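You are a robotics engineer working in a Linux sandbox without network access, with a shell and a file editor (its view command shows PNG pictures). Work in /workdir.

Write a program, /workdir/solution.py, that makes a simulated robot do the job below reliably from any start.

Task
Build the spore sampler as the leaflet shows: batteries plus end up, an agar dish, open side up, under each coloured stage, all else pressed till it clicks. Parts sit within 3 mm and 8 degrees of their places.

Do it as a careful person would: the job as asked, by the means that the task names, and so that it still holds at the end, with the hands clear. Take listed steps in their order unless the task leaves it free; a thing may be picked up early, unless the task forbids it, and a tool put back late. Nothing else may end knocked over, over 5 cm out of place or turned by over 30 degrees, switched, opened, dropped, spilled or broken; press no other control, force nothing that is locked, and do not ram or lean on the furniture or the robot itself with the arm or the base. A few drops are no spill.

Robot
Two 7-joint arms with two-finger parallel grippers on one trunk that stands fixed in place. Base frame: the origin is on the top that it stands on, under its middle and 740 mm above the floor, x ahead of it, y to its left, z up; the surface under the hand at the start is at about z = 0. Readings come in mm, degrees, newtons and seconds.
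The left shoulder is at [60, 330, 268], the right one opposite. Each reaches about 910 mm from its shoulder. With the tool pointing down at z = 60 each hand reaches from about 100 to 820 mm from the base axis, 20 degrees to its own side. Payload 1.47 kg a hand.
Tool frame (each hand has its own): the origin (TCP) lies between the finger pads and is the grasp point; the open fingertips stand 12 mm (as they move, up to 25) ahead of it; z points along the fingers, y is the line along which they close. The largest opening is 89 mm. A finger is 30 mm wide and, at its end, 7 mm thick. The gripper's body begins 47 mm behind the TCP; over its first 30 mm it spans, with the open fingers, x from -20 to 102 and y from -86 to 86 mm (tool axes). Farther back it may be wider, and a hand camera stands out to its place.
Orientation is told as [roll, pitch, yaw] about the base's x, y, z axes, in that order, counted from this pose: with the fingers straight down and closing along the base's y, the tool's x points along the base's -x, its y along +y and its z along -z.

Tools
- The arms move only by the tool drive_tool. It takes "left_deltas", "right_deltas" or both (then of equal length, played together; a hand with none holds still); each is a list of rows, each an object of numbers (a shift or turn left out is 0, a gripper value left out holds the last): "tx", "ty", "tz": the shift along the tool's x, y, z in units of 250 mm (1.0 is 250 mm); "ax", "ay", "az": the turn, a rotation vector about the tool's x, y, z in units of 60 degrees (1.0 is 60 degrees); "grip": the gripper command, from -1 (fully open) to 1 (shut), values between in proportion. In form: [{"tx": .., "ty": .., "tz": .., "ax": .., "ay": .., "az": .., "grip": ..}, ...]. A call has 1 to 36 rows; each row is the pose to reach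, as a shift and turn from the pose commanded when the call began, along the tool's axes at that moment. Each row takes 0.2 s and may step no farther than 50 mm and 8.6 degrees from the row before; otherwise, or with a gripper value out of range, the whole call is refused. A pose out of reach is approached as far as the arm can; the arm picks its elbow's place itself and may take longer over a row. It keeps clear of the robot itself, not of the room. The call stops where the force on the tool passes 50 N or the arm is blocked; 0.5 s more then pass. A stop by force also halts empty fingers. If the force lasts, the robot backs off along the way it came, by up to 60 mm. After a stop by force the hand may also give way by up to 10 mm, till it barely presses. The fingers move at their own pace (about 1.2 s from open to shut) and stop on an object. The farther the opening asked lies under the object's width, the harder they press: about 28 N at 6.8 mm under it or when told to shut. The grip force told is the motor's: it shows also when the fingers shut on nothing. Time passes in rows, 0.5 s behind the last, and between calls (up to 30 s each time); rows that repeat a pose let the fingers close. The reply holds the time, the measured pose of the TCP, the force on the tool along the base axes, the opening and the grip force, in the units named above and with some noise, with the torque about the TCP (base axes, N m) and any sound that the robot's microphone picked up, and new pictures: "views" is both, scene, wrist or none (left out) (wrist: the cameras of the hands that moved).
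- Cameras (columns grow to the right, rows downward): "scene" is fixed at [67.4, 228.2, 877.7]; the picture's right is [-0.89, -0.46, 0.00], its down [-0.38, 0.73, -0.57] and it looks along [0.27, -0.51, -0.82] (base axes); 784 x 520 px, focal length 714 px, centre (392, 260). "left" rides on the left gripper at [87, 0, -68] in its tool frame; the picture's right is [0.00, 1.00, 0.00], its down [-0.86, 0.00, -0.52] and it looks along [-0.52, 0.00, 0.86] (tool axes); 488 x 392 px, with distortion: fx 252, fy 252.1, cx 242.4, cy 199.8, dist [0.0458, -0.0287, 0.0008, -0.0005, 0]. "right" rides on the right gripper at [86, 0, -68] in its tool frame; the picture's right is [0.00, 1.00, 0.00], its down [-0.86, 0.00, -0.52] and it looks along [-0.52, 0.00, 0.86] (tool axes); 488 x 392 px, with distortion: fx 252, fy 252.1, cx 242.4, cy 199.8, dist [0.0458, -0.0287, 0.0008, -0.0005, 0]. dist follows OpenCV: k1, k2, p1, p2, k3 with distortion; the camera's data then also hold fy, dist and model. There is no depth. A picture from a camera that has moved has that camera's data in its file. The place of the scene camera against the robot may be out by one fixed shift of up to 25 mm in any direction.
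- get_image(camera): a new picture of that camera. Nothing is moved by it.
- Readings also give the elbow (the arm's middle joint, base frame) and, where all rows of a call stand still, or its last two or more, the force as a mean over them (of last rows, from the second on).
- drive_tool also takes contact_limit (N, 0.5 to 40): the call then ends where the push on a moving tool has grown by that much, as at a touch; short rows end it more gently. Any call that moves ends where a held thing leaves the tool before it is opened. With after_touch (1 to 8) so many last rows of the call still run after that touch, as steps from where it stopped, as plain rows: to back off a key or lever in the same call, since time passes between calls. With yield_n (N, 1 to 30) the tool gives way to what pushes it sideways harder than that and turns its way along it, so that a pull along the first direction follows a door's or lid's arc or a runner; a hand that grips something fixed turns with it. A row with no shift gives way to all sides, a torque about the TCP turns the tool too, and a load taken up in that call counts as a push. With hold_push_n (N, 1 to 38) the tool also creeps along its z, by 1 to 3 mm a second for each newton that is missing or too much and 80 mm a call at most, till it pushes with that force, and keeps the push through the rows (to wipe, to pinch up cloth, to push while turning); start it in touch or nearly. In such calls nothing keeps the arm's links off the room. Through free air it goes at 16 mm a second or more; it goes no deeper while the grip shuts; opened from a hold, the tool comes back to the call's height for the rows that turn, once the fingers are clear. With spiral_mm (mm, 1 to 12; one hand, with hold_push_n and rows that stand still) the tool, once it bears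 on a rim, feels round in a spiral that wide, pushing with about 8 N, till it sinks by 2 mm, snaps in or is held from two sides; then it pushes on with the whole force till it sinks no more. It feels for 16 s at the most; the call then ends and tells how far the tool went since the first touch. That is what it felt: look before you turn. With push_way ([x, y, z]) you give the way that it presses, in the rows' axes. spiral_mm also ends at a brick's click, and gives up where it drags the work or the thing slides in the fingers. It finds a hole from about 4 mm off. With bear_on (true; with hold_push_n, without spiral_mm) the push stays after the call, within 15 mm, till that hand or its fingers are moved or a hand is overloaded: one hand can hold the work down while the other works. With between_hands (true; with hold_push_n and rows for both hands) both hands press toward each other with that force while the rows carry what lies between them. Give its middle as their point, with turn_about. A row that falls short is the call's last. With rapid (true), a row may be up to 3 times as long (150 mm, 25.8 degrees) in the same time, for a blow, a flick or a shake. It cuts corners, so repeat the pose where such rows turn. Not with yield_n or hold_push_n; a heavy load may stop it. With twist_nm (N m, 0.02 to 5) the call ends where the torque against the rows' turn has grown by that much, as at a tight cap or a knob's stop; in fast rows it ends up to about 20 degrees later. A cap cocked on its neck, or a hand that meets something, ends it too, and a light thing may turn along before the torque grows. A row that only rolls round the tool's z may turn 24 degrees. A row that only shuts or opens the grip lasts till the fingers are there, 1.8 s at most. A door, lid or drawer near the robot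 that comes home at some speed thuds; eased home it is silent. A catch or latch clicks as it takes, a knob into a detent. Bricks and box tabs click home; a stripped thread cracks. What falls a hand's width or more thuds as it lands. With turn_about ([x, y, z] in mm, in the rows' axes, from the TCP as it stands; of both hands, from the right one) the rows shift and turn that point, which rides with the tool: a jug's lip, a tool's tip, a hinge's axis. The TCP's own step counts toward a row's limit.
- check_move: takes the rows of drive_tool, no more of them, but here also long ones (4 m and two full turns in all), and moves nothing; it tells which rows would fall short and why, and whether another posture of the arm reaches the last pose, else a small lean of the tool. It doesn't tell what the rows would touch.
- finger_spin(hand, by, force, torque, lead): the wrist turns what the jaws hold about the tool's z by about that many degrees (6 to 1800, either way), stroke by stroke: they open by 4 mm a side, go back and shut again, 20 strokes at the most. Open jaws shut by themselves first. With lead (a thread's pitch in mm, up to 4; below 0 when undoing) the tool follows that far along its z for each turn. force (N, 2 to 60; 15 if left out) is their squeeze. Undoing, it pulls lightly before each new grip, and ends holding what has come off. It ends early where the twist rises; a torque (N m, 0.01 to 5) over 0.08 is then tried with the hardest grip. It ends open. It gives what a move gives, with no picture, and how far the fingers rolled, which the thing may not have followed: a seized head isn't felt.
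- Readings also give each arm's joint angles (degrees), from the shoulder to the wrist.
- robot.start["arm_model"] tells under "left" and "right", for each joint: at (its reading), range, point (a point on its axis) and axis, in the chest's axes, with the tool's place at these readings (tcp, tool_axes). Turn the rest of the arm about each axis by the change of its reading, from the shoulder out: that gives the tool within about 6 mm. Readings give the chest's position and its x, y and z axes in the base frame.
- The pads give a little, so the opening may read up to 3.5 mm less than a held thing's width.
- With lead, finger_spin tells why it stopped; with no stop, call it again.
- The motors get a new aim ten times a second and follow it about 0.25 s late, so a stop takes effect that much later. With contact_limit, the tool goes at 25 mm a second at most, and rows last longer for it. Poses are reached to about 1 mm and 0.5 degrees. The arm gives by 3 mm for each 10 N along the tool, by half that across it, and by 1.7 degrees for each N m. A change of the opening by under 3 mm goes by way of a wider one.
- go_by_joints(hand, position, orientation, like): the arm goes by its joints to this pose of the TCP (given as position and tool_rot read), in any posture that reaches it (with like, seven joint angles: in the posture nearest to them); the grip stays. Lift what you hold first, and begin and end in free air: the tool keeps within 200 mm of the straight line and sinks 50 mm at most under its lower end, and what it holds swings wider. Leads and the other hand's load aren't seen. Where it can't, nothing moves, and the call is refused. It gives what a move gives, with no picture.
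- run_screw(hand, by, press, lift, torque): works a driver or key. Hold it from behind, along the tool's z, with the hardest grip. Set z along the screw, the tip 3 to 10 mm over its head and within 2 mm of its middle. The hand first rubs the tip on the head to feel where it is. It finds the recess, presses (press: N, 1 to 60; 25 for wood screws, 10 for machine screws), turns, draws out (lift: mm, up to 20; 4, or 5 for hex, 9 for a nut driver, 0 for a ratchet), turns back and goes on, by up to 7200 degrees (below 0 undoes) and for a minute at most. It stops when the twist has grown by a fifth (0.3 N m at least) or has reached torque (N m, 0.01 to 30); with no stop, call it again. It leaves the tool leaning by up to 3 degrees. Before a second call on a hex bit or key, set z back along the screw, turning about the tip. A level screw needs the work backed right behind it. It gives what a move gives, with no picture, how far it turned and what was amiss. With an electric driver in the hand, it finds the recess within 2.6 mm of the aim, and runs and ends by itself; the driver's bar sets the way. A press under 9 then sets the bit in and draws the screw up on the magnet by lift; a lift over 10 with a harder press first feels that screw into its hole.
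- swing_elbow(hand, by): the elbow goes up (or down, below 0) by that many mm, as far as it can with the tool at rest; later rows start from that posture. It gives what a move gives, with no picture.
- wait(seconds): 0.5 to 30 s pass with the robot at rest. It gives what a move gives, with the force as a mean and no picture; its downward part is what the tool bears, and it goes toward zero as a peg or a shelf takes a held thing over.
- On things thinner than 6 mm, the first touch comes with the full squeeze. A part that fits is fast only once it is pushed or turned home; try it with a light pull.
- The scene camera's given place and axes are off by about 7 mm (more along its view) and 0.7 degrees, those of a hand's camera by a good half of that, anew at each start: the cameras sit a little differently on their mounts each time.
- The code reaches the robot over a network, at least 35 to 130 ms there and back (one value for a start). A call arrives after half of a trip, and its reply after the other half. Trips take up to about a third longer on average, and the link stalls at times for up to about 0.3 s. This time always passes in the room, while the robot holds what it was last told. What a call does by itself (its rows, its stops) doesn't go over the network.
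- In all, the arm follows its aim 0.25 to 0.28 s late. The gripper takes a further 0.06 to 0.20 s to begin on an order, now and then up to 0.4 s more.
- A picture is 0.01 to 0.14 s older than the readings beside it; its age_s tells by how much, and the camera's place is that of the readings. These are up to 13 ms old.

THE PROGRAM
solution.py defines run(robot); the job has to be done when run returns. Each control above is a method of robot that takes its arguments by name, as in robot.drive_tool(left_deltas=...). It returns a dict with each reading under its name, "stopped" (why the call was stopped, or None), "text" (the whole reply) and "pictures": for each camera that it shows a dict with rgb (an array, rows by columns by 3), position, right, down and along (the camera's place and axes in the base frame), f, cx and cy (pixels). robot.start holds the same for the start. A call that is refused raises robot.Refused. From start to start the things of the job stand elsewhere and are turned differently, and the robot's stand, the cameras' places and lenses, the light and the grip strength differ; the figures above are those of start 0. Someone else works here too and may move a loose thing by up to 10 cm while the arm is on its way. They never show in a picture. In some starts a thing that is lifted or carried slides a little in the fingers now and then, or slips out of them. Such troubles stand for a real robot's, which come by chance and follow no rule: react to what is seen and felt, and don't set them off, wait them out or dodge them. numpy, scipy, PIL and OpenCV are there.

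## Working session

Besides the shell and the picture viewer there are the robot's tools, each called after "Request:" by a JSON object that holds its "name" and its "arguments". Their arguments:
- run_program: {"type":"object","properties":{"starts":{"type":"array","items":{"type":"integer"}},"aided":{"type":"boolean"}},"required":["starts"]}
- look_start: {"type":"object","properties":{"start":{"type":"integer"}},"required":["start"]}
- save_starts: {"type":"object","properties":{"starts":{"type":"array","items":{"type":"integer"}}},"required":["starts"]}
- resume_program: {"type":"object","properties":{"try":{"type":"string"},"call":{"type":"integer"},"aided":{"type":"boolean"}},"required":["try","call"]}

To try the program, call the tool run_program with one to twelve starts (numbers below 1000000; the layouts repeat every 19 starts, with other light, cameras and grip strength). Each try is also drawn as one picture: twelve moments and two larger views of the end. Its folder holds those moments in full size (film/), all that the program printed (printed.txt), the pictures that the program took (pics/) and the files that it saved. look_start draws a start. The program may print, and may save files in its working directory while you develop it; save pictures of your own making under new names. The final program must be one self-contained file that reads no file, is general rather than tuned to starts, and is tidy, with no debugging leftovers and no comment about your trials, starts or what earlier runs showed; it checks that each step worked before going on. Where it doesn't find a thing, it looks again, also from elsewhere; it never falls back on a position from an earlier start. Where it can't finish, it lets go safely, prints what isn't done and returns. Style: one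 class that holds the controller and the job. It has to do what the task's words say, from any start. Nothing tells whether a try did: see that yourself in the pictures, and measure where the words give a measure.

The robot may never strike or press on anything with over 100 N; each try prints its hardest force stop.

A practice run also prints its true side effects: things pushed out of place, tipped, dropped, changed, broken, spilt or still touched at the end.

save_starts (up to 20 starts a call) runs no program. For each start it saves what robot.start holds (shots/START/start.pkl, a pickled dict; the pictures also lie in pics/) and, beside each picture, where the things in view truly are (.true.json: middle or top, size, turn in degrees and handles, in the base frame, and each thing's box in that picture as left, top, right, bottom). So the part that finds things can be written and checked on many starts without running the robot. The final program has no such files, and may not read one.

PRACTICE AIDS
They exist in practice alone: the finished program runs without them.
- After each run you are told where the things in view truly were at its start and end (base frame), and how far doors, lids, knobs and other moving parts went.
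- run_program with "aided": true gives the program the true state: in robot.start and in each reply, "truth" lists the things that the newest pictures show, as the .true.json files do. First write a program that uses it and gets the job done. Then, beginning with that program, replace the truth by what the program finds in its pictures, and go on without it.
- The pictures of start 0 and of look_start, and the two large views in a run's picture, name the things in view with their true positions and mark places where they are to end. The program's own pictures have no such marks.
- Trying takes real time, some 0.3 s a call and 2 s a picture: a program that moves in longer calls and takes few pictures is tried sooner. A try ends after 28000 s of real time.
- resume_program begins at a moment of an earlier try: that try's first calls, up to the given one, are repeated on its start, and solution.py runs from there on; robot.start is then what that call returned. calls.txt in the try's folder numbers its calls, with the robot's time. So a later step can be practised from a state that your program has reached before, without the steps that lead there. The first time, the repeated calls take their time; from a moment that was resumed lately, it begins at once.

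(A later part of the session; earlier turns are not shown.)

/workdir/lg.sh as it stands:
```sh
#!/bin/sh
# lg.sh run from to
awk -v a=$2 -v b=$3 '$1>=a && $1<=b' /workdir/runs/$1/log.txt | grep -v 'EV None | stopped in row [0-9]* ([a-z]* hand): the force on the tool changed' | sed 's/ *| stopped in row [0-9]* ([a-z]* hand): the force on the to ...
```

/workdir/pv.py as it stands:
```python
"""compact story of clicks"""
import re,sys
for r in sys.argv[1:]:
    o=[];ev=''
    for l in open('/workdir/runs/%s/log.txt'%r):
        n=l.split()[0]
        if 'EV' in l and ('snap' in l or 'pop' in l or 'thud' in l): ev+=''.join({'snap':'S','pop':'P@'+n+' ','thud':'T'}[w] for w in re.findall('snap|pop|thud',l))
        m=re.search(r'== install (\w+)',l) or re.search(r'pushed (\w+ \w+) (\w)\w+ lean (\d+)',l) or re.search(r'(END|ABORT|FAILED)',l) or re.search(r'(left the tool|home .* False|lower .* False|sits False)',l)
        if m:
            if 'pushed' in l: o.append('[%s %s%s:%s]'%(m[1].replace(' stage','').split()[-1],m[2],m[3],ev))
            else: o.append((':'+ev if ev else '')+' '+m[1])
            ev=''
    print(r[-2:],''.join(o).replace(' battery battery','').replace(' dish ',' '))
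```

```bash
cd /workdir && grep -E "^(583|604|646) .*press" runs/031_start82/log.txt | cut -c1-520; grep -E "^(677|714) .*press" runs/031_start82/log.txt | cut -c1-420; sed -n '438,450p' runs/031_start75/calls.txt
```

```text
583 785s   press 7 r564 b-54 9.5(0.2,0.1)2(-0.2,0.2) 8.9(0.4,0.8)1(0.7,1.1) 7.8(0.7,0.9)4(-0.2,2.0)*pop 1.7(-0.3,0.2)2(-0.2,-0.5) 1.6(-0.2,0.3)4(0.5,-0.6) 1.6(-0.4,0.2)4(-0.1,0.3) 1.6(-0.4,0.1)5(0.3,-0.1) 1.5(-0.2,0.0)6(-0.6,1.3) 1.4(0.0,0.0)7(-1.7,0.1) 1.4(-0.1,-0.1)8(-1.1,-0.5) un 2
604 803s   press 10 r564 b-54 12.1(0.1,0.3)1(-0.2,-0.9) 1.7(-0.3,0.1)1(0.4,1.1) 1.6(-0.2,0.1)4(-0.6,0.3) 1.5(-0.4,0.0)5(0.7,1.2) 1.5(-0.4,0.0)6(-0.6,0.4) 1.4(-0.2,0.0)7(-0.1,-0.5) 1.2(-0.1,-0.0)9(-0.2,0.1) 1.1(-0.5,0.2)9(-0.1,0.2) 1.1(-0.5,0.4)8(-0.8,0.4) 1.6(-0.4,0.3)2(0.6,0.7) un 2
646 838s   press 20 r563 b-54 11.4(0.6,0.1)1(-1.8,0.9) 10.7(-0.3,-0.1)1(-1.2,0.5) 9.1(-0.3,0.1)2(-1.1,0.5) 6.8(-0.5,-0.0)1(-1.8,0.4) 2.1(-0.2,0.3)2(-1.9,0.5) 1.8(-0.7,0.2)3(-0.4,0.6) 1.7(-0.5,0.2)4(-0.7,-0.1) 1.6(-0.7,0.1)6(-1.5,0.7) 1.6(-0.6,0.1)6(-2.5,1.5) 1.4(-0.4,-0.1)8(-2.3,0.9) 1.3(-0.2,0.2)10(-1.3,-0.1) 1.2(-0.3,-0.0)10(-1.6,0.4) 1.2(-0.3,-0.1)10(-1.3,0.9) 12.6(-0.3,-0.1)1(-1.0,0.5) un 2
677 879s   press 8 r555 b-55 30.2(0.1,-0.3)2(-0.7,2.0) 30.2(0.1,-0.3)4(0.8,2.4) 30.2(0.1,-0.3)5(0.8,1.7) 30.1(0.1,-0.3)7(0.3,2.7) 30.1(0.1,-0.3)9(-0.9,1.3) 30.1(0.1,-0.3)8(-0.8,2.2) un 2
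714 927s   press 12 r564 b-54 23.1(0.1,-0.1)2(-0.2,-0.2) 23.1(-0.2,-0.1)3(1.2,0.3) 23.0(-0.2,-0.1)5(0.5,1.1) 23.0(-0.2,-0.1)6(-1.1,0.0) 23.0(-0.1,-0.1)8(-0.8,-0.2) 23.0(0.0,-0.1)9(-2.1,0.7) 23.0(-0.2,-0.1)10(-0.7,1.5) 23.0(-0.2,-0.1)11(-1.7,1.1) 23.0(-0.1,-0.2)13(-1.7,0.4) 23.0(-0.1,-0.2)13(-2.3,0.4) un 2
438 636.6 s go_by_joints
439 637.5 s go_by_joints
440 638.4 s go_by_joints
441 639.6 s drive_tool
442 641.0 s drive_tool
443 641.2 s get_image
444 643.6 s drive_tool
445 645.6 s go_by_joints
446 646.7 s drive_tool
447 650.9 s drive_tool
448 652.6 s drive_tool
449 653.4 s drive_tool
450 654.7 s drive_tool
```

```bash
cd /workdir && python3 pv.py $(ls runs | grep 029_) | sed 's/cover:S purple:S blue:S green:S yellow:S/…/' | cut -c1-260; echo; ./lg.sh 031_start73 640 745 | grep -v " load \|sight v\|grip True\|gripped" | cut -c1-200; sed -n '719,733p' runs/031_start73/calls.txt | tr '\n' ';'
```

```text
50  cover:S purple:S blue left the tool lower blue stage False lower blue stage False lower blue stage False left the tool:T left the tool:S green:S dish[purple l30:P@584 ][blue l0:][purple r30:][green r0:][blue r0:][purple r30:S] yellow:S red:S cone:S cap[pur
51  … red:S cone:S cap[purple l45:SP@637 P@637 P@637 SSP@642 S][blue l45:S] meter:S END[purple l45:P@731 S][purple l45:P@761 P@761 P@761 SS][blue l45:][purple l45:][cap l0:P@819 P@819 P@820 SP@821 SP@823 SSP@827 S][cone l0:][red l0:P@863 S][yellow l30:SP@882 P
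52  cover:S purple:S blue:S green:S yellow[purple r45:SP@478 P@483 P@483 SS][blue r30:P@508 S][purple r45:P@522 P@522 SS][yellow r0:][green r0:S] red:S cone:S cap:S meter:S END[purple r60:P@801 S][purple r60:P@822 S][purple r60:P@859 P@859 P@859 P@859 SSSP@869
53  cover:S purple:S blue:S green left the tool left the tool:S yellow left the tool:S red:S cone[purple l45:SP@593 S] cap:S meter:S END[purple r45:P@716 S][purple r45:P@744 P@744 P@744 SSP@752 S][blue r45:S][purple r45:P@790 S]
54  … red:S cone:S cap[purple r60:P@545 SS] meter:S END[purple l60:P@603 S][purple l60:P@639 S][purple l60:P@669 P@669 SP@671 P@672 SSP@695 ][blue l45:P@702 ][purple l60:S][cap l0:P@740 ][cone l0:][red l0:][yellow l30:P@796 SP@810 SS][green l45:P@819 S][blue l
55  cover:S purple:S blue left the tool:S green:S yellow:S red:S cone:S cap:S meter:S END[purple r45:P@675 S][purple r45:P@702 P@703 P@703 P@705 SS][blue r45:P@731 S][purple r45:S][cap r0:][cone r0:P@781 ][red r0:P@795 P@795 SSSP@797 P@797 P@797 SSSP@801 P@801
56  cover:S purple:S blue left the tool:S green:S yellow:S red:S cone:S cap[purple l45:SP@600 P@600 SP@604 SS] meter:S END[purple r45:P@681 S][purple r45:P@711 P@711 SS][purple r45:P@740 P@740 SP@742 SP@745 SS]
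57  cover lower battery cover False:S purple:S blue:S green:S yellow:S red:S cone:S cap[purple r45:SP@609 S] meter:S END[purple r45:P@699 P@700 SP@701 S][blue r45:S][purple r45:P@747 S]
58  cover:S purple:S blue:S green:S FAILED END
59  … dish:P@445  sits False[purple l45:S] red:S cone:S cap:S meter:S END[purple r45:P@682 S][purple r45:P@709 P@710 P@710 SS][blue r45:P@732 P@732 S][purple r45:S][cap r0:P@770 P@772 P@775 SP@777 SS][cone r0:P@791 SP@795 S][red r0:P@817 S][yellow r30:SP@832 P
60  … dish[purple l45:P@468 P@481 SP@481 S][blue l30:SP@508 SP@510 ][purple l45:P@515 P@515 S][yellow l0:SP@540 P@547 SP@550 S][green l0:S][blue l30:SP@581 ][purple l45:P@585 P@585 SS][cover l15:P@613 S][yellow l0:P@642 SP@653 ][green l0:SP@675 SSP@678 P@678 ]
61  FAILED END

640 869s found [121 123] inlet cone [129.6 183.7 6.7] tilt 14.0 like 0.65 match 0.77 cpu 1
640 869s seek done {}
640 869s plan inlet cone [129.6 183.7 6.7] tilt 14 right cost 4.0 lean 15/1 w 20 open 32 seat True cpu 4.8
655 890s held v127 inlet cone [393.4 -222.4 245.0] tilt 0.1 like 0.52 match 0.65 change [0.0 0.0 0.0] 0.0 deg
659 895s held v128 inlet cone [393.6 -222.3 176.1] tilt 0.1 like 0.52 match 0.65 change [0.0 0.0 0.0] 0.0 deg
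665 901s lower inlet cone True from [0.1 -0.1 10.5] to [-0.3 -0.0 5.3] F [0.6 0.1 -0.6] un 1
675 913s EV snap pop pop pop | None w 3.7
676 913s EV snap | None w 5.8
677 914s press 7 r352 b19 4.1(-0.4,0.3)0(-0.6,0.0)*snap+pop+pop+pop 4.6(-0.3,0.2)-0(-0.2,0.1)*snap un 2
677 914s home inlet cone True un 2
685 929s EV snap | None w 55.8
693 937s press 8 r356 b16 27.1(0.0,0.0)3(2.8,0.7) 27.1(0.0,0.0)5(2.4,-0.3) 27.1(0.0,0.0)8(2.5,0.5) 27.1(-0.0,-0.1)11(2.7,1.9) 27.1(-0.0,-0.1)11(3.1,1.6) un 1
695 940s pushed purple stage right lean 60 un 1
711 960s press 8 r358 b16 30.9(0.0,0.0)3(-0.7,-0.4) 30.9(0.0,0.0)5(0.1,-1.1) 30.9(-0.0,-0.1)7(-0.6,0.8) 30.9(-0.0,-0.1)10(-0.3,1.3) 30.9(-0.0,-0.1)11(-0.1,1.3) 
713 963s pushed blue stage right lean 45 un 1
718 972s EV pop | None w 55.4
720 975s EV snap | None w 55.4
722 977s press 8 r357 b16 28.2(-0.8,-0.2)5(-3.1,0.5)*snap 28.2(-0.8,-0.2)2(-2.3,-0.2) un 1
724 980s pushed purple stage right lean 60 un 1
725 984s EV pop pop | None w 55.9
726 985s EV snap | None w 55.9
719 974.1 s wait;720 975.0 s go_by_joints;721 975.8 s go_by_joints;722 976.6 s go_by_joints;723 977.8 s drive_tool;724 979.6 s drive_tool;725 983.5 s drive_tool;726 984.6 s drive_tool;727 986.2 s go_by_joints;728 990.2 s drive_tool;729 991.0 s drive_tool;730 991.8 s drive_tool;731 993.4 s wait;732 994.2 s go_by_joints;733 995.1 s go_by_joints;
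```

```bash
cd /workdir && ./lg.sh 031_start75 441 458 | cut -c1-200;  ./lg.sh 031_start75 690 730 | grep -v " load \|sight v\|grip True\|gripped" | cut -c1-200; sed -n '703,726p' runs/031_start75/calls.txt | tr '\n' ';'; grep -E "^44[5-9] |^72[2-5] " runs/031_start75/log.txt | cut -c1-220
```

```text
441 640s EV pop | None w 48.5
443 641s sits True v98 agar dish [392.2 -76.0 144.3] tilt 0.3 like 0.72 match 0.89 off [-0.5 -1.0 1.9]
447 651s EV pop pop
457 667s EV snap snap | None w 56.1
696 980s press 7 r524 b-50 5.1(-0.1,-0.1)2(0.2,-1.0) 2.4(0.4,-0.0)3(-0.4,-1.0) 2.2(-0.4,0.1)5(1.5,-1.1) 2.1(-0.5,-0.2)6(0.6,-0.4) 2.0(-0.8,-0.0)8(0.8,-0.6) 2.0(
707 990s EV snap pop | None w 4.5
709 992s press 10 r523 b-50 2.4(0.2,-0.3)3(-0.0,-0.5) 2.2(-0.4,0.1)3(0.4,-0.6) 2.1(0.1,-0.1)6(-0.1,-0.8) 2.0(-0.3,0.1)6(0.6,-1.5) 2.0(-0.4,0.1)7(0.9,-0.6) 1.9(-
709 992s home dust cap True un 1
718 1008s EV snap | None w 56.0
720 1010s press 8 r514 b-52 29.2(0.1,0.1)1(0.2,-0.2) 29.3(0.2,-0.1)4(-1.2,0.1)*snap un 0
722 1013s pushed purple stage left lean 45 un 0
722 1013s == install meter
722 1013s plan flow meter [202.5 -201.8 9.0] tilt 0 left cost 2.6 lean 0/0 w 19 open 31 seat True cpu 3.7
723 1018s EV pop | None w 55.7
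724 1019s EV pop pop | None w 55.7
729 1024s seek [202.9 -201.5 46.4] {'meter': 1}
703 986.4 s go_by_joints;704 987.3 s go_by_joints;705 988.1 s go_by_joints;706 989.0 s go_by_joints;707 989.8 s go_by_joints;708 990.7 s go_by_joints;709 991.5 s go_by_joints;710 993.0 s drive_tool;711 995.5 s drive_tool;712 997.4 s go_by_joints;713 998.7 s drive_tool;714 1002.7 s drive_tool;715 1004.5 s drive_tool;716 1006.1 s wait;717 1007.0 s go_by_joints;718 1007.9 s go_by_joints;719 1008.7 s go_by_joints;720 1009.6 s go_by_joints;721 1010.8 s drive_tool;722 1012.7 s drive_tool;723 1017.8 s drive_tool;724 1019.2 s drive_tool;725 1021.2 s go_by_joints;726 1022.4 s drive_tool;447 651s   EV pop, pop | stopped in row 17 (right hand): the force on the tool changed by as much as was asked; the commanded pose now  w 68.3
722 1013s   pushed purple stage left lean 45 un 0
722 1013s == install meter
722 1013s plan flow meter [202.5, -201.8, 9.0] tilt 0 left cost 2.6 lean 0/0 w 19 open 31 seat True cpu 3.7
723 1018s   EV pop | None w 55.7
724 1019s   EV pop, pop | None w 55.7
```

View /workdir/runs/031_start75/film.png

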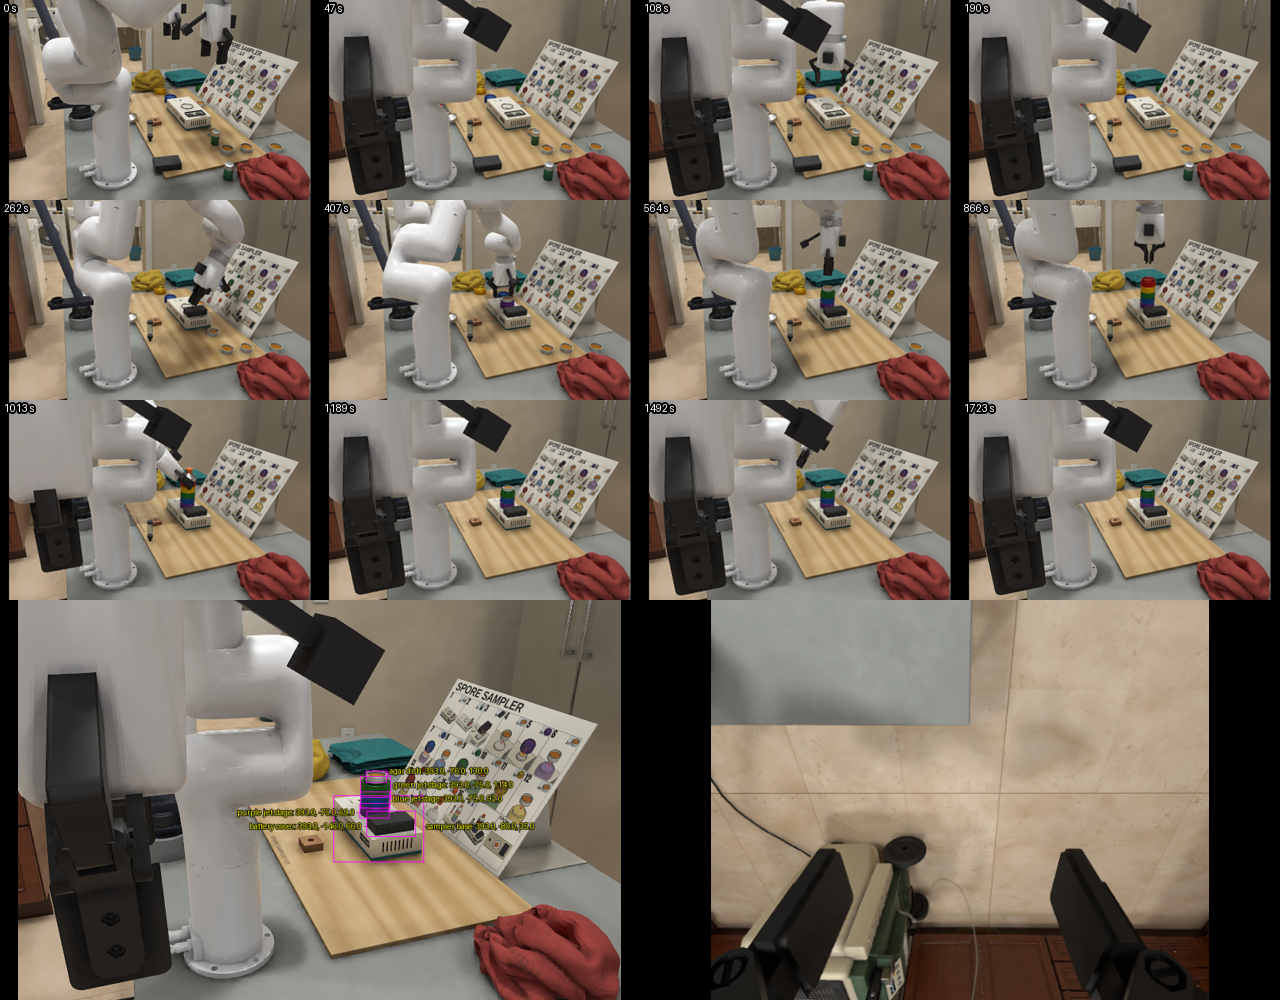

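```bash
cd /workdir; ls; wc -l src/*; cat src/10_head.py src/15_geom.py src/17_shapes.py src/18_kit.py
```

```text
__pycache__
ba0.py
build.sh
dev_collect.py
dev_tail.py
dims.py
e1.py
e2.py
e3.py
e4.py
e5.py
e6.py
e7.py
e8.py
e9.py
ev.sh
exp2_tail.py
exp3_tail.py
exp_tail.py
fitbase.py
lg.sh
lib0.py
mkres.py
mock.py
mont.py
off.py
pics
pv.py
rl.py
rp.py
runs
shots
solution.py
src
start0
sub.py
sv.sh
t1.py
t10.py
t11.py
t12.py
t13.py
t14.py
t15.py
t16.py
t17.py
t18.py
t2.py
t20.py
t21.py
t22.py
t23.py
t24.py
t25.py
t26.py
t27.py
t3.py
t30.py
t31.py
t32.py
t33.py
t34.py
t35.py
t36.py
t37.py
t38.py
t4.py
t40.py
t41.py
t42.py
t43.py
t44.py
t45.py
t46.py
t47.py
t5.py
t50.py
t51.py
t52.py
t53.py
t54.py
t6.py
t60.py
t61.py
t62.py
t63.py
t64.py
t65.py
t66.py
t67.py
t68.py
t69.py
t7.py
t70.py
t71.py
t72.py
t73.py
t74.py
t8.py
t9.py
tmp
tools_mont.py
vis0.py
x1.py
x2.py
x3.py
x4.py
x5.py
   30 src/10_head.py
   73 src/15_geom.py
  148 src/17_shapes.py
   88 src/18_kit.py
  160 src/20_motion.py
  183 src/30_vision.py
  228 src/35_find.py
  174 src/40_plan.py
  220 src/50_look.py
  364 src/60_job.py
 1668 total
"""Builds the spore sampler of the leaflet with a two-armed robot.

The hand cameras map the table and are calibrated on the sampler's base. Each part
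is then located by fitting its edges, gripped, measured in the fingers, lowered on
its seat by touch and checked. Lengths are in mm, angles in degrees, forces in N.
"""
from collections import Counter
from functools import lru_cache
from itertools import product
from types import SimpleNamespace as Record

import cv2
import numpy as np
from scipy.spatial.transform import Rotation

# ---------------------------------------------------------------------- the robot
HANDS = ("left", "right")
OTHER = {"left": "right", "right": "left"}
SIDE = {"left": 1, "right": -1}
UP = np.array([0.0, 0.0, 1.0])
TOOL_DOWN = np.diag([-1.0, 1.0, -1.0])
FULL_OPENING = 88.8
CAMERA_PLACE = np.array([87.0, 0.0, -68.0])
CAMERA_PITCH = 31.2
CAMERA_AXIS = np.array([-0.518, 0.0, 0.855])
PARK = np.array([-40.0, 760.0, 380.0])
STAND = [  # x, y, half length, half width, rounding, bottom, top
    (0, 0, 0, 0, 50, 0, 60), (-10, 0, 85, 20, 7, 55, 102), (-15, 0, 15, 0, 24, 95, 900),
    (60, 330, 0, 0, 63, 0, 20), (60, -330, 0, 0, 63, 0, 20),
    (60, 330, 0, 0, 57, 0, 320), (60, -330, 0, 0, 57, 0, 320)]


def unit(v):
    v = np.asarray(v, float)
    return v / (np.linalg.norm(v, axis=-1, keepdims=True) + 1e-12)


def turn(axis, degrees):
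    """Rotation matrices about a unit axis, for one angle or an array of them."""
    x, y, z = axis
    k = np.array([[0, -z, y], [z, 0, -x], [-y, x, 0]], float)
    a = np.radians(degrees)[..., None, None]
    return np.eye(3) + np.sin(a) * k + (1 - np.cos(a)) * (k @ k)


def spin(vector):
    """Rotation matrix of a rotation vector in degrees."""
    return turn(unit(vector), np.linalg.norm(vector))


def turn_between(a, b):
    """Rotation vector, in degrees, that takes the axes a to the axes b."""
    return Rotation.from_matrix(b @ np.swapaxes(a, -1, -2)).as_rotvec(degrees=True)


def angle(a, b):
    return np.degrees(np.arccos(np.clip(np.sum(unit(a) * unit(b), -1), -1, 1)))


def heading(v):
    return np.degrees(np.arctan2(v[..., 1], v[..., 0]))


def swing(a, b):
    """The smallest rotation that takes the direction a to the direction b."""
    axis = np.cross(a, b)
    return turn(unit(axis) if np.linalg.norm(axis) > 1e-9 else (0, 1, 0), angle(a, b))


def tool_axes(yaw, pitch=0.0):
    return turn(UP, yaw) @ turn((0, 1, 0), pitch) @ TOOL_DOWN


def park_pose(hand):
    return PARK * (1, SIDE[hand], 1), tool_axes(SIDE[hand] * 180)


def fingertip(opening):
    """How far the fingertips stand ahead of the TCP: they swing on 55 mm links."""
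    return np.sqrt(55 ** 2 - (opening / 2 - 8.9) ** 2) - 30.0


def block(x, y, a, b, r, bottom, top, yaw=0.0, lean=0.0):
    """An obstacle: a rectangle of half sizes a, b, grown by r; it may lean along x."""
    return np.array([[x, y, a, b, r, bottom, top, np.radians(yaw), lean]], float)


def gaps(points, blocks):
    """Distance of each point to the nearest of the blocks; negative inside one."""
    x, y, a, b, r, bottom, top, yaw, lean = blocks.T.astype(np.float32)
    p = np.asarray(points, np.float32)
    z = p[..., 2:3]
    dx, dy = p[..., 0:1] - x - lean * z, p[..., 1:2] - y
    u = np.abs(dx * np.cos(yaw) + dy * np.sin(yaw)) - a
    v = np.abs(dy * np.cos(yaw) - dx * np.sin(yaw)) - b
    side = np.sqrt(np.maximum(u, 0) ** 2 + np.maximum(v, 0) ** 2) + np.minimum(np.maximum(u, v), 0) - r
    height = np.maximum(z - top, bottom - z)
    outside = np.sqrt(np.maximum(side, 0) ** 2 + np.maximum(height, 0) ** 2)
    return (outside + np.minimum(np.maximum(side, height), 0)).min(-1, initial=999)


def grown(blocks, by):
    return blocks + (0, 0, 0, 0, by, 0, by, 0, 0)


def hoop(r, z, x=0.0, y=0.0):
    """Points along a level circle, each followed by its tangent."""
    a = np.linspace(0, 2 * np.pi, int(np.clip(2 * r, 12, 36)), endpoint=False)
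    return np.c_[x + r * np.cos(a), y + r * np.sin(a), z + 0 * a, -np.sin(a), np.cos(a), 0 * a]


def stroke(a, b):
    """Points along a straight edge, each followed by its tangent."""
    along = np.subtract(b, a)
    length = np.sqrt(along @ along)
    count = min(max(int(length / 4), 2), 24)
    points = a + np.outer(np.arange(count) + 0.5, along / count)
    return np.hstack([points, np.tile(along / length, (count, 1))])


def outline(a, b, z, x=0.0):
    corners = [(x + a, b, z), (x - a, b, z), (x - a, -b, z), (x + a, -b, z)]
    return np.vstack([stroke(corners[i - 1], corners[i]) for i in range(4)])


def patch(xs, ys, zs):
    return np.stack(np.meshgrid(xs, ys, zs), -1).reshape(-1, 3).astype(float)


def turned(name, section, **more):
    """A round part from its section: radius, height and the colour that begins there."""
    corners = np.array([row[:2] for row in section], float)
    inside = np.zeros((400, 160), np.uint8)
    cv2.fillPoly(inside, [np.rint(4 * corners + (0, 32)).astype(np.int32)], 1)
    field = (cv2.distanceTransform(1 - inside, cv2.DIST_L2, 3)
             - cv2.distanceTransform(inside, cv2.DIST_L2, 3)) / 4

    def distance(p):
        rows = (4 * p[..., 2] + 32.5).astype(int).clip(0, 399)
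        return field[rows, np.minimum(4 * np.hypot(p[..., 0], p[..., 1]) + 0.5, 159).astype(int)]

    paint, walls = {}, []
    for a, b, row in zip(corners, corners[1:], section):
        if b[1] - a[1] > 3:
            walls.append((a, b))
        for r, z in stroke(a, b)[::2, :2] if len(row) > 2 else ():
            paint[row[2]] = np.vstack([paint.get(row[2], np.zeros((0, 3))), hoop(r, z)[::3, :3]])
    radius, height = corners.max(0)
    edges = np.vstack([hoop(r, z) for r, z in corners if r > 0])
    return Record(**dict(name=name, edges=edges, hull=edges[:, :3], walls=walls, paint=paint,
                         distance=distance, mouth=None, height=height, top=height, radius=radius,
                         tiers=[], lies_at=90, clarity=0.26) | more)


def boxy(name, a, b, height, bevel=(0, 0), wall=0, **more):
    """A box of half sizes a and b. With a wall's thickness, it is open at the bottom."""
    solid = block(0, 0, a, b, 0, 0, height)
    edges = [outline(a, b, 0.5), outline(a - bevel[0], b - bevel[1], height)]
    edges += [stroke((x, y, 0), (x, y, height)) for x in (-a, a) for y in (-b, b)]
    mouth = (a - wall, b - wall) if wall else None
    if mouth:
        edges += [outline(*mouth, 0), outline(*mouth, height - wall - 0.7)]
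    return Record(**dict(name=name, edges=np.vstack(edges), hull=patch((-a, a), (-b, b), (0, height)),
                         walls=[], paint={}, distance=lambda points: gaps(points, solid), mouth=mouth,
                         height=height, top=height, radius=0, tiers=[], lies_at=90, clarity=0.3) | more)


def thing_at(shape, place, axes):
    """A thing with the middle of its foot at this place."""
    return Record(shape=shape, place=np.array(place, float), axes=axes, tag=object(),
                  hand=None, seated=False, inspected=False)


def middle(thing):
    return thing.place + thing.axes[:, 2] * thing.shape.height / 2


def tilt(thing):
    return angle(thing.axes[:, 2], UP)


def lowest(thing):
    return thing.place[2] + (thing.shape.hull @ thing.axes[2]).min()


def among(thing, others):
    """Whether one of the others is of the same kind and at about the same place."""
    return any(other.shape is thing.shape and np.linalg.norm(middle(other) - middle(thing)) < 12
               for other in others)


def blocks_of(thing):
    """Upright blocks that enclose a thing."""
    shape, axes = thing.shape, thing.axes
    if shape.tiers and tilt(thing) < 5:
        z = thing.place[2]
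        return np.vstack([block(*(thing.place + x * axes[:, 0])[:2], a, b, r, z, z + top, heading(axes[:, 0]))
                          for x, a, b, r, top in shape.tiers])
    yaw = heading(axes[:, 2 if shape.radius else np.abs(axes[2]).argmin()])
    points = (thing.place + shape.hull @ axes.T) @ turn(UP, yaw)
    low, high = points.min(0), points.max(0)
    half = (high - low)[:2] / 2
    r = min(shape.radius * abs(axes[2, 2]), *half)
    return block(*(turn(UP, yaw) @ (low + high))[:2] / 2, *(half - r), r, low[2], high[2], yaw)


def finger_boxes(opening):
    """The corners of the fingers' ends, shanks and links, in the tool's axes."""
    tip, y = fingertip(opening), opening / 2
    steps = [(0, 7, 0), (0, 9, 12), (0, 16, 42), (-10, 46, 72)]
    levels = [patch((-15.5, 15.5), (y + inner, y + outer), tip - back) for inner, outer, back in steps]
    boxes = [np.vstack(pair) for pair in zip(levels, levels[1:])]
    return boxes + [box * (1, -1, 1) for box in boxes]


@lru_cache
def hand_balls(opening):
    """Balls that enclose the hand at this opening: x, y, z in the tool's axes, and radius."""
    tip, y = fingertip(opening), opening / 2
    knuckle = (0, np.interp(opening, (0, 26, 56, 89), (42, 54, 66, 76)),
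               np.interp(opening, (0, 26, 56, 89), (-42, -43, -52, -66)))
    rods = [((-14, y + 1, tip - 1), (14, y + 1, tip - 1), 1, 5),
            ((-14, y + 6, tip - 1), (14, y + 6, tip - 1), 1, 5),
            ((-11, y + 4, tip - 10), (11, y + 4, tip - 10), 4, 3),
            ((-8, y + 7, tip - 22), (8, y + 7, tip - 22), 7.5, 2),
            ((-8, y + 8, tip - 36), (8, y + 8, tip - 36), 8.5, 2),
            ((0, y + 17, tip - 48), knuckle, 12, 3), (knuckle, (0, 42, -95), 12, 3),
            ((0, 12, -67), (0, 36, -67), 22, 2), ((0, 16, -108), (0, 16, -108), 36, 1),
            ((15, 6, -52), (15, 30, -52), 8, 3), ((-15, 6, -52), (-15, 30, -52), 8, 3)]
    rods += [(np.multiply(a, (1, -1, 1)), np.multiply(b, (1, -1, 1)), r, n) for a, b, r, n in rods]
    rods += [((-39, 0, -92), (-39, 0, -110), 21, 2), ((91, 0, -80), (50, 0, -112), 23, 3),
             ((0, 0, -150), (0, 0, -270), 43, 4)]
    return np.vstack([np.c_[np.linspace(a, b, n), np.full(n, r)] for a, b, r, n in rods])


def changed(thing, **fields):
    return Record(**vars(thing) | fields)


def displaced(thing, shift, twist=np.eye(3)):
    """The thing, turned about its middle and shifted."""
    centre = middle(thing)
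    return changed(thing, place=centre + shift + twist @ (thing.place - centre), axes=twist @ thing.axes)


def in_axes(thing, origin, axes):
    return changed(thing, place=(thing.place - origin) @ axes, axes=axes.T @ thing.axes)


def from_axes(thing, origin, axes):
    return changed(thing, place=origin + axes @ thing.place, axes=axes @ thing.axes)


# ---------------------------------------------------------------------- the kit
COLOURS = {  # hue, its tolerance, least and most saturation, least and most brightness
    "purple": (295, 45, 0.3, 1, 0.1, 1), "blue": (218, 18, 0.5, 1, 0.1, 1),
    "green": (115, 42, 0.4, 1, 0.1, 1), "yellow": (51, 12, 0.55, 1, 0.2, 1),
    "red": (2, 13, 0.55, 1, 0.15, 1), "orange": (20, 7, 0.58, 1, 0.2, 1),
    "amber": (33, 7, 0.66, 1, 0.2, 1), "moss": (110, 55, 0.15, 0.8, 0.05, 0.6),
    "warm": (31, 10, 0.2, 1, 0.2, 1), "wood": (35, 10, 0.24, 0.66, 0.25, 1), "grey": (0, 180, 0, 0.33, 0.25, 1),
    "black": (0, 180, 0, 0.4, 0, 0.45), "dark": (0, 180, 0, 0.7, 0, 0.4), "dyed": (215, 175, 0.45, 1, 0.1, 1)}
STAGES = ("purple", "blue", "green", "yellow", "red")

# sign: what a thing is sought by: a colour, and the height and half sizes of its clearest outline.
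SHAPES = {
    colour: turned(
        colour + " stage",
        [(0, 19, colour), (24.8, 19), (24.8, 0.3), (27.9, 0.7, colour), (27.9, 21.8, colour),
         (24.2, 22.3), (24.2, 26.3), (21, 26.3), (20.6, 22.4, colour), (0, 22.4)],
        sign=(colour, 22, 28, 28), tiers=[(0, 0, 0, 28, 22), (0, 0, 0, 24.5, 26.8)],
        grips=[(56, 4, 22)], lead=5, clicks=True, top=22.4)
    for colour in STAGES}
SHAPES.update(
    dish=turned(
        "agar dish",
        [(0, 0, "grey"), (19.4, 0), (19.6, 15), (17.9, 15), (18, 8.7, "warm"), (0, 8.7)],
        sign=("amber", 15, 19, 19), grips=[(39, 7, 15), (39, 2.5, 15)], lead=5, clicks=False),
    cap=turned(
        "dust cap",
        [(0, 12, "orange"), (10.4, 12), (10.4, 0.3), (13.4, 0.6, "orange"), (13.3, 15.7, "orange"),
         (0, 15.7)],
        sign=("orange", 16, 13.4, 13.4), grips=[(27, 3.5, 16)], lead=12, clicks=True),
    battery=turned(
        "battery",
        [(0, 0.8), (12.8, 0.8, "moss"), (12.9, 33.8), (12.8, 47.6, "grey"), (3.5, 48), (3.4, 49.8),
         (0, 49.8)],
        sign=("grey", 48, 12.8, 12.8), grips=[(26, 40, 47.6), (26, 12, 47.6)], lead=35, clicks=False),
    meter=turned(
        "flow meter",
        [(0, 1.2), (4.7, 1.2, "black"), (4.9, 13.2), (9.3, 13.2, "black"), (9.3, 23),
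         (9.2, 67.6, "black"), (9.2, 74.8, "black"), (0, 74.8)],
        sign=("black", 75, 9.2, 9.2), grips=[(18.6, 50, 75), (18.6, 28, 75)], lead=13, clicks=True),
    cone=turned(
        "inlet cone",
        [(7.3, 25, "grey"), (24.8, 10), (24.8, 0), (27.9, 0), (27.9, 11.9, "grey"), (9.9, 26.9),
         (9.7, 39.6), (7.3, 40)],
        sign=("grey", 12, 28, 28), tiers=[(0, 0, 0, r, top) for r, top in
                                           ((28, 16), (23, 21), (17, 27), (10, 40))],
        grips=[(20, 28.3, 40), (56, 2.5, 12)], lead=5, clicks=True, lies_at=123.5, clarity=0.18),
    cover=boxy(
        "battery cover", 21.4, 38.5, 21.2, bevel=(0.1, 0.65), wall=2.8, sign=("black", 22, 21.8, 38.6),
        grips=[(43, 4, 21.6), (77, 4, 21.6)], lead=5, clicks=True,
        paint={"dark": np.vstack([patch((-16, 0, 16), np.linspace(-32, 32, 5), (18, 21.4)),
                                   patch((-21.6, 21.6), np.linspace(-32, 32, 5), (5, 15)),
                                   patch((-12, 12), (-38.7, 38.7), (5, 15))])}))
COVER_SEAM = outline(21.4, 38.5, 18.4)
BASE = boxy(
    "base", 100, 50, 46, sign=("grey", 50, 22.5, 22.5),
    tiers=[(0, 100, 50, 0, 46), (66, 18, 35, 0, 50.5), (-5, 0, 0, 24.5, 51)],
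    edges=np.vstack([outline(100, 50, 46.2), hoop(13.5, 45.4, 66, 16), hoop(13.5, 45.4, 66, -16),
                     hoop(5.35, 45.4, -74)]),
    paint={"grey": patch(np.linspace(-92, 40, 9), (-42, -30, 30, 42), 46)})
BOARD = boxy("board", 170, 317, 9, edges=outline(170, 317, 9))
LEAFLET = boxy("leaflet", 0.5, 210, 297, paint={"near busy": patch(-1, np.arange(-200, 201, 10), (20, 50, 80, 110))})

# The leaflet's steps: the part, and the place of its foot in the base's axes.
STEPS = [("battery", (66, 16, 12)), ("battery", (66, -16, 12)), ("cover", (66, 0, 46)),
         *[(kind, (-5, 0, 46 + 22 * i)) for i, colour in enumerate(STAGES) for kind in ("dish", colour)],
         ("cone", (-5, 0, 156)), ("cap", (-5, 0, 184.3)), ("meter", (-74, 0, 33))]
COUNTS = Counter(kind for kind, _ in STEPS)
CELL, MAP_CORNER, MAP_SIZE = 3.0, (-30.0, -900.0), (260, 600)
MAP_SPOTS = MAP_CORNER + CELL * np.stack(np.meshgrid(*map(np.arange, MAP_SIZE)), -1)
SURE = 0.4
RANGE = 330


def cell_of(points):
    """Column and row on the table's maps."""
    return np.rint((points[..., :2] - MAP_CORNER) / CELL).astype(int).T.tolist()


HOVER, CRUISE, RELEASE, PINCH = 80, 98, 9, 6
STEP, GIVE = 1.08, 0.18  # the finest step of the arm; how far it gives outward per newton of push
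ATTEMPTS = 24
GRIP_SLACK = [3, 0.7, 3, 1.5, 6, 1.5]
ROUND = ((-100, 0), (100, 0), (35, 25), (-155, 30), (-35, 0), (155, 0))
# How the fingers may lean against a part, and how far beside their middle its axis then passes.
LEANS = ((0, 0), (15, 5), (30, 10), (30, 0), (45, 10), (45, 0), (45, -4), (60, 0), (60, 10), (70, 10), (88, 10))
RARE_LEANS = tuple(product((8, 22, 30, 37, 45, 52, 66, 79), (11, 4, -2, -8)))
```

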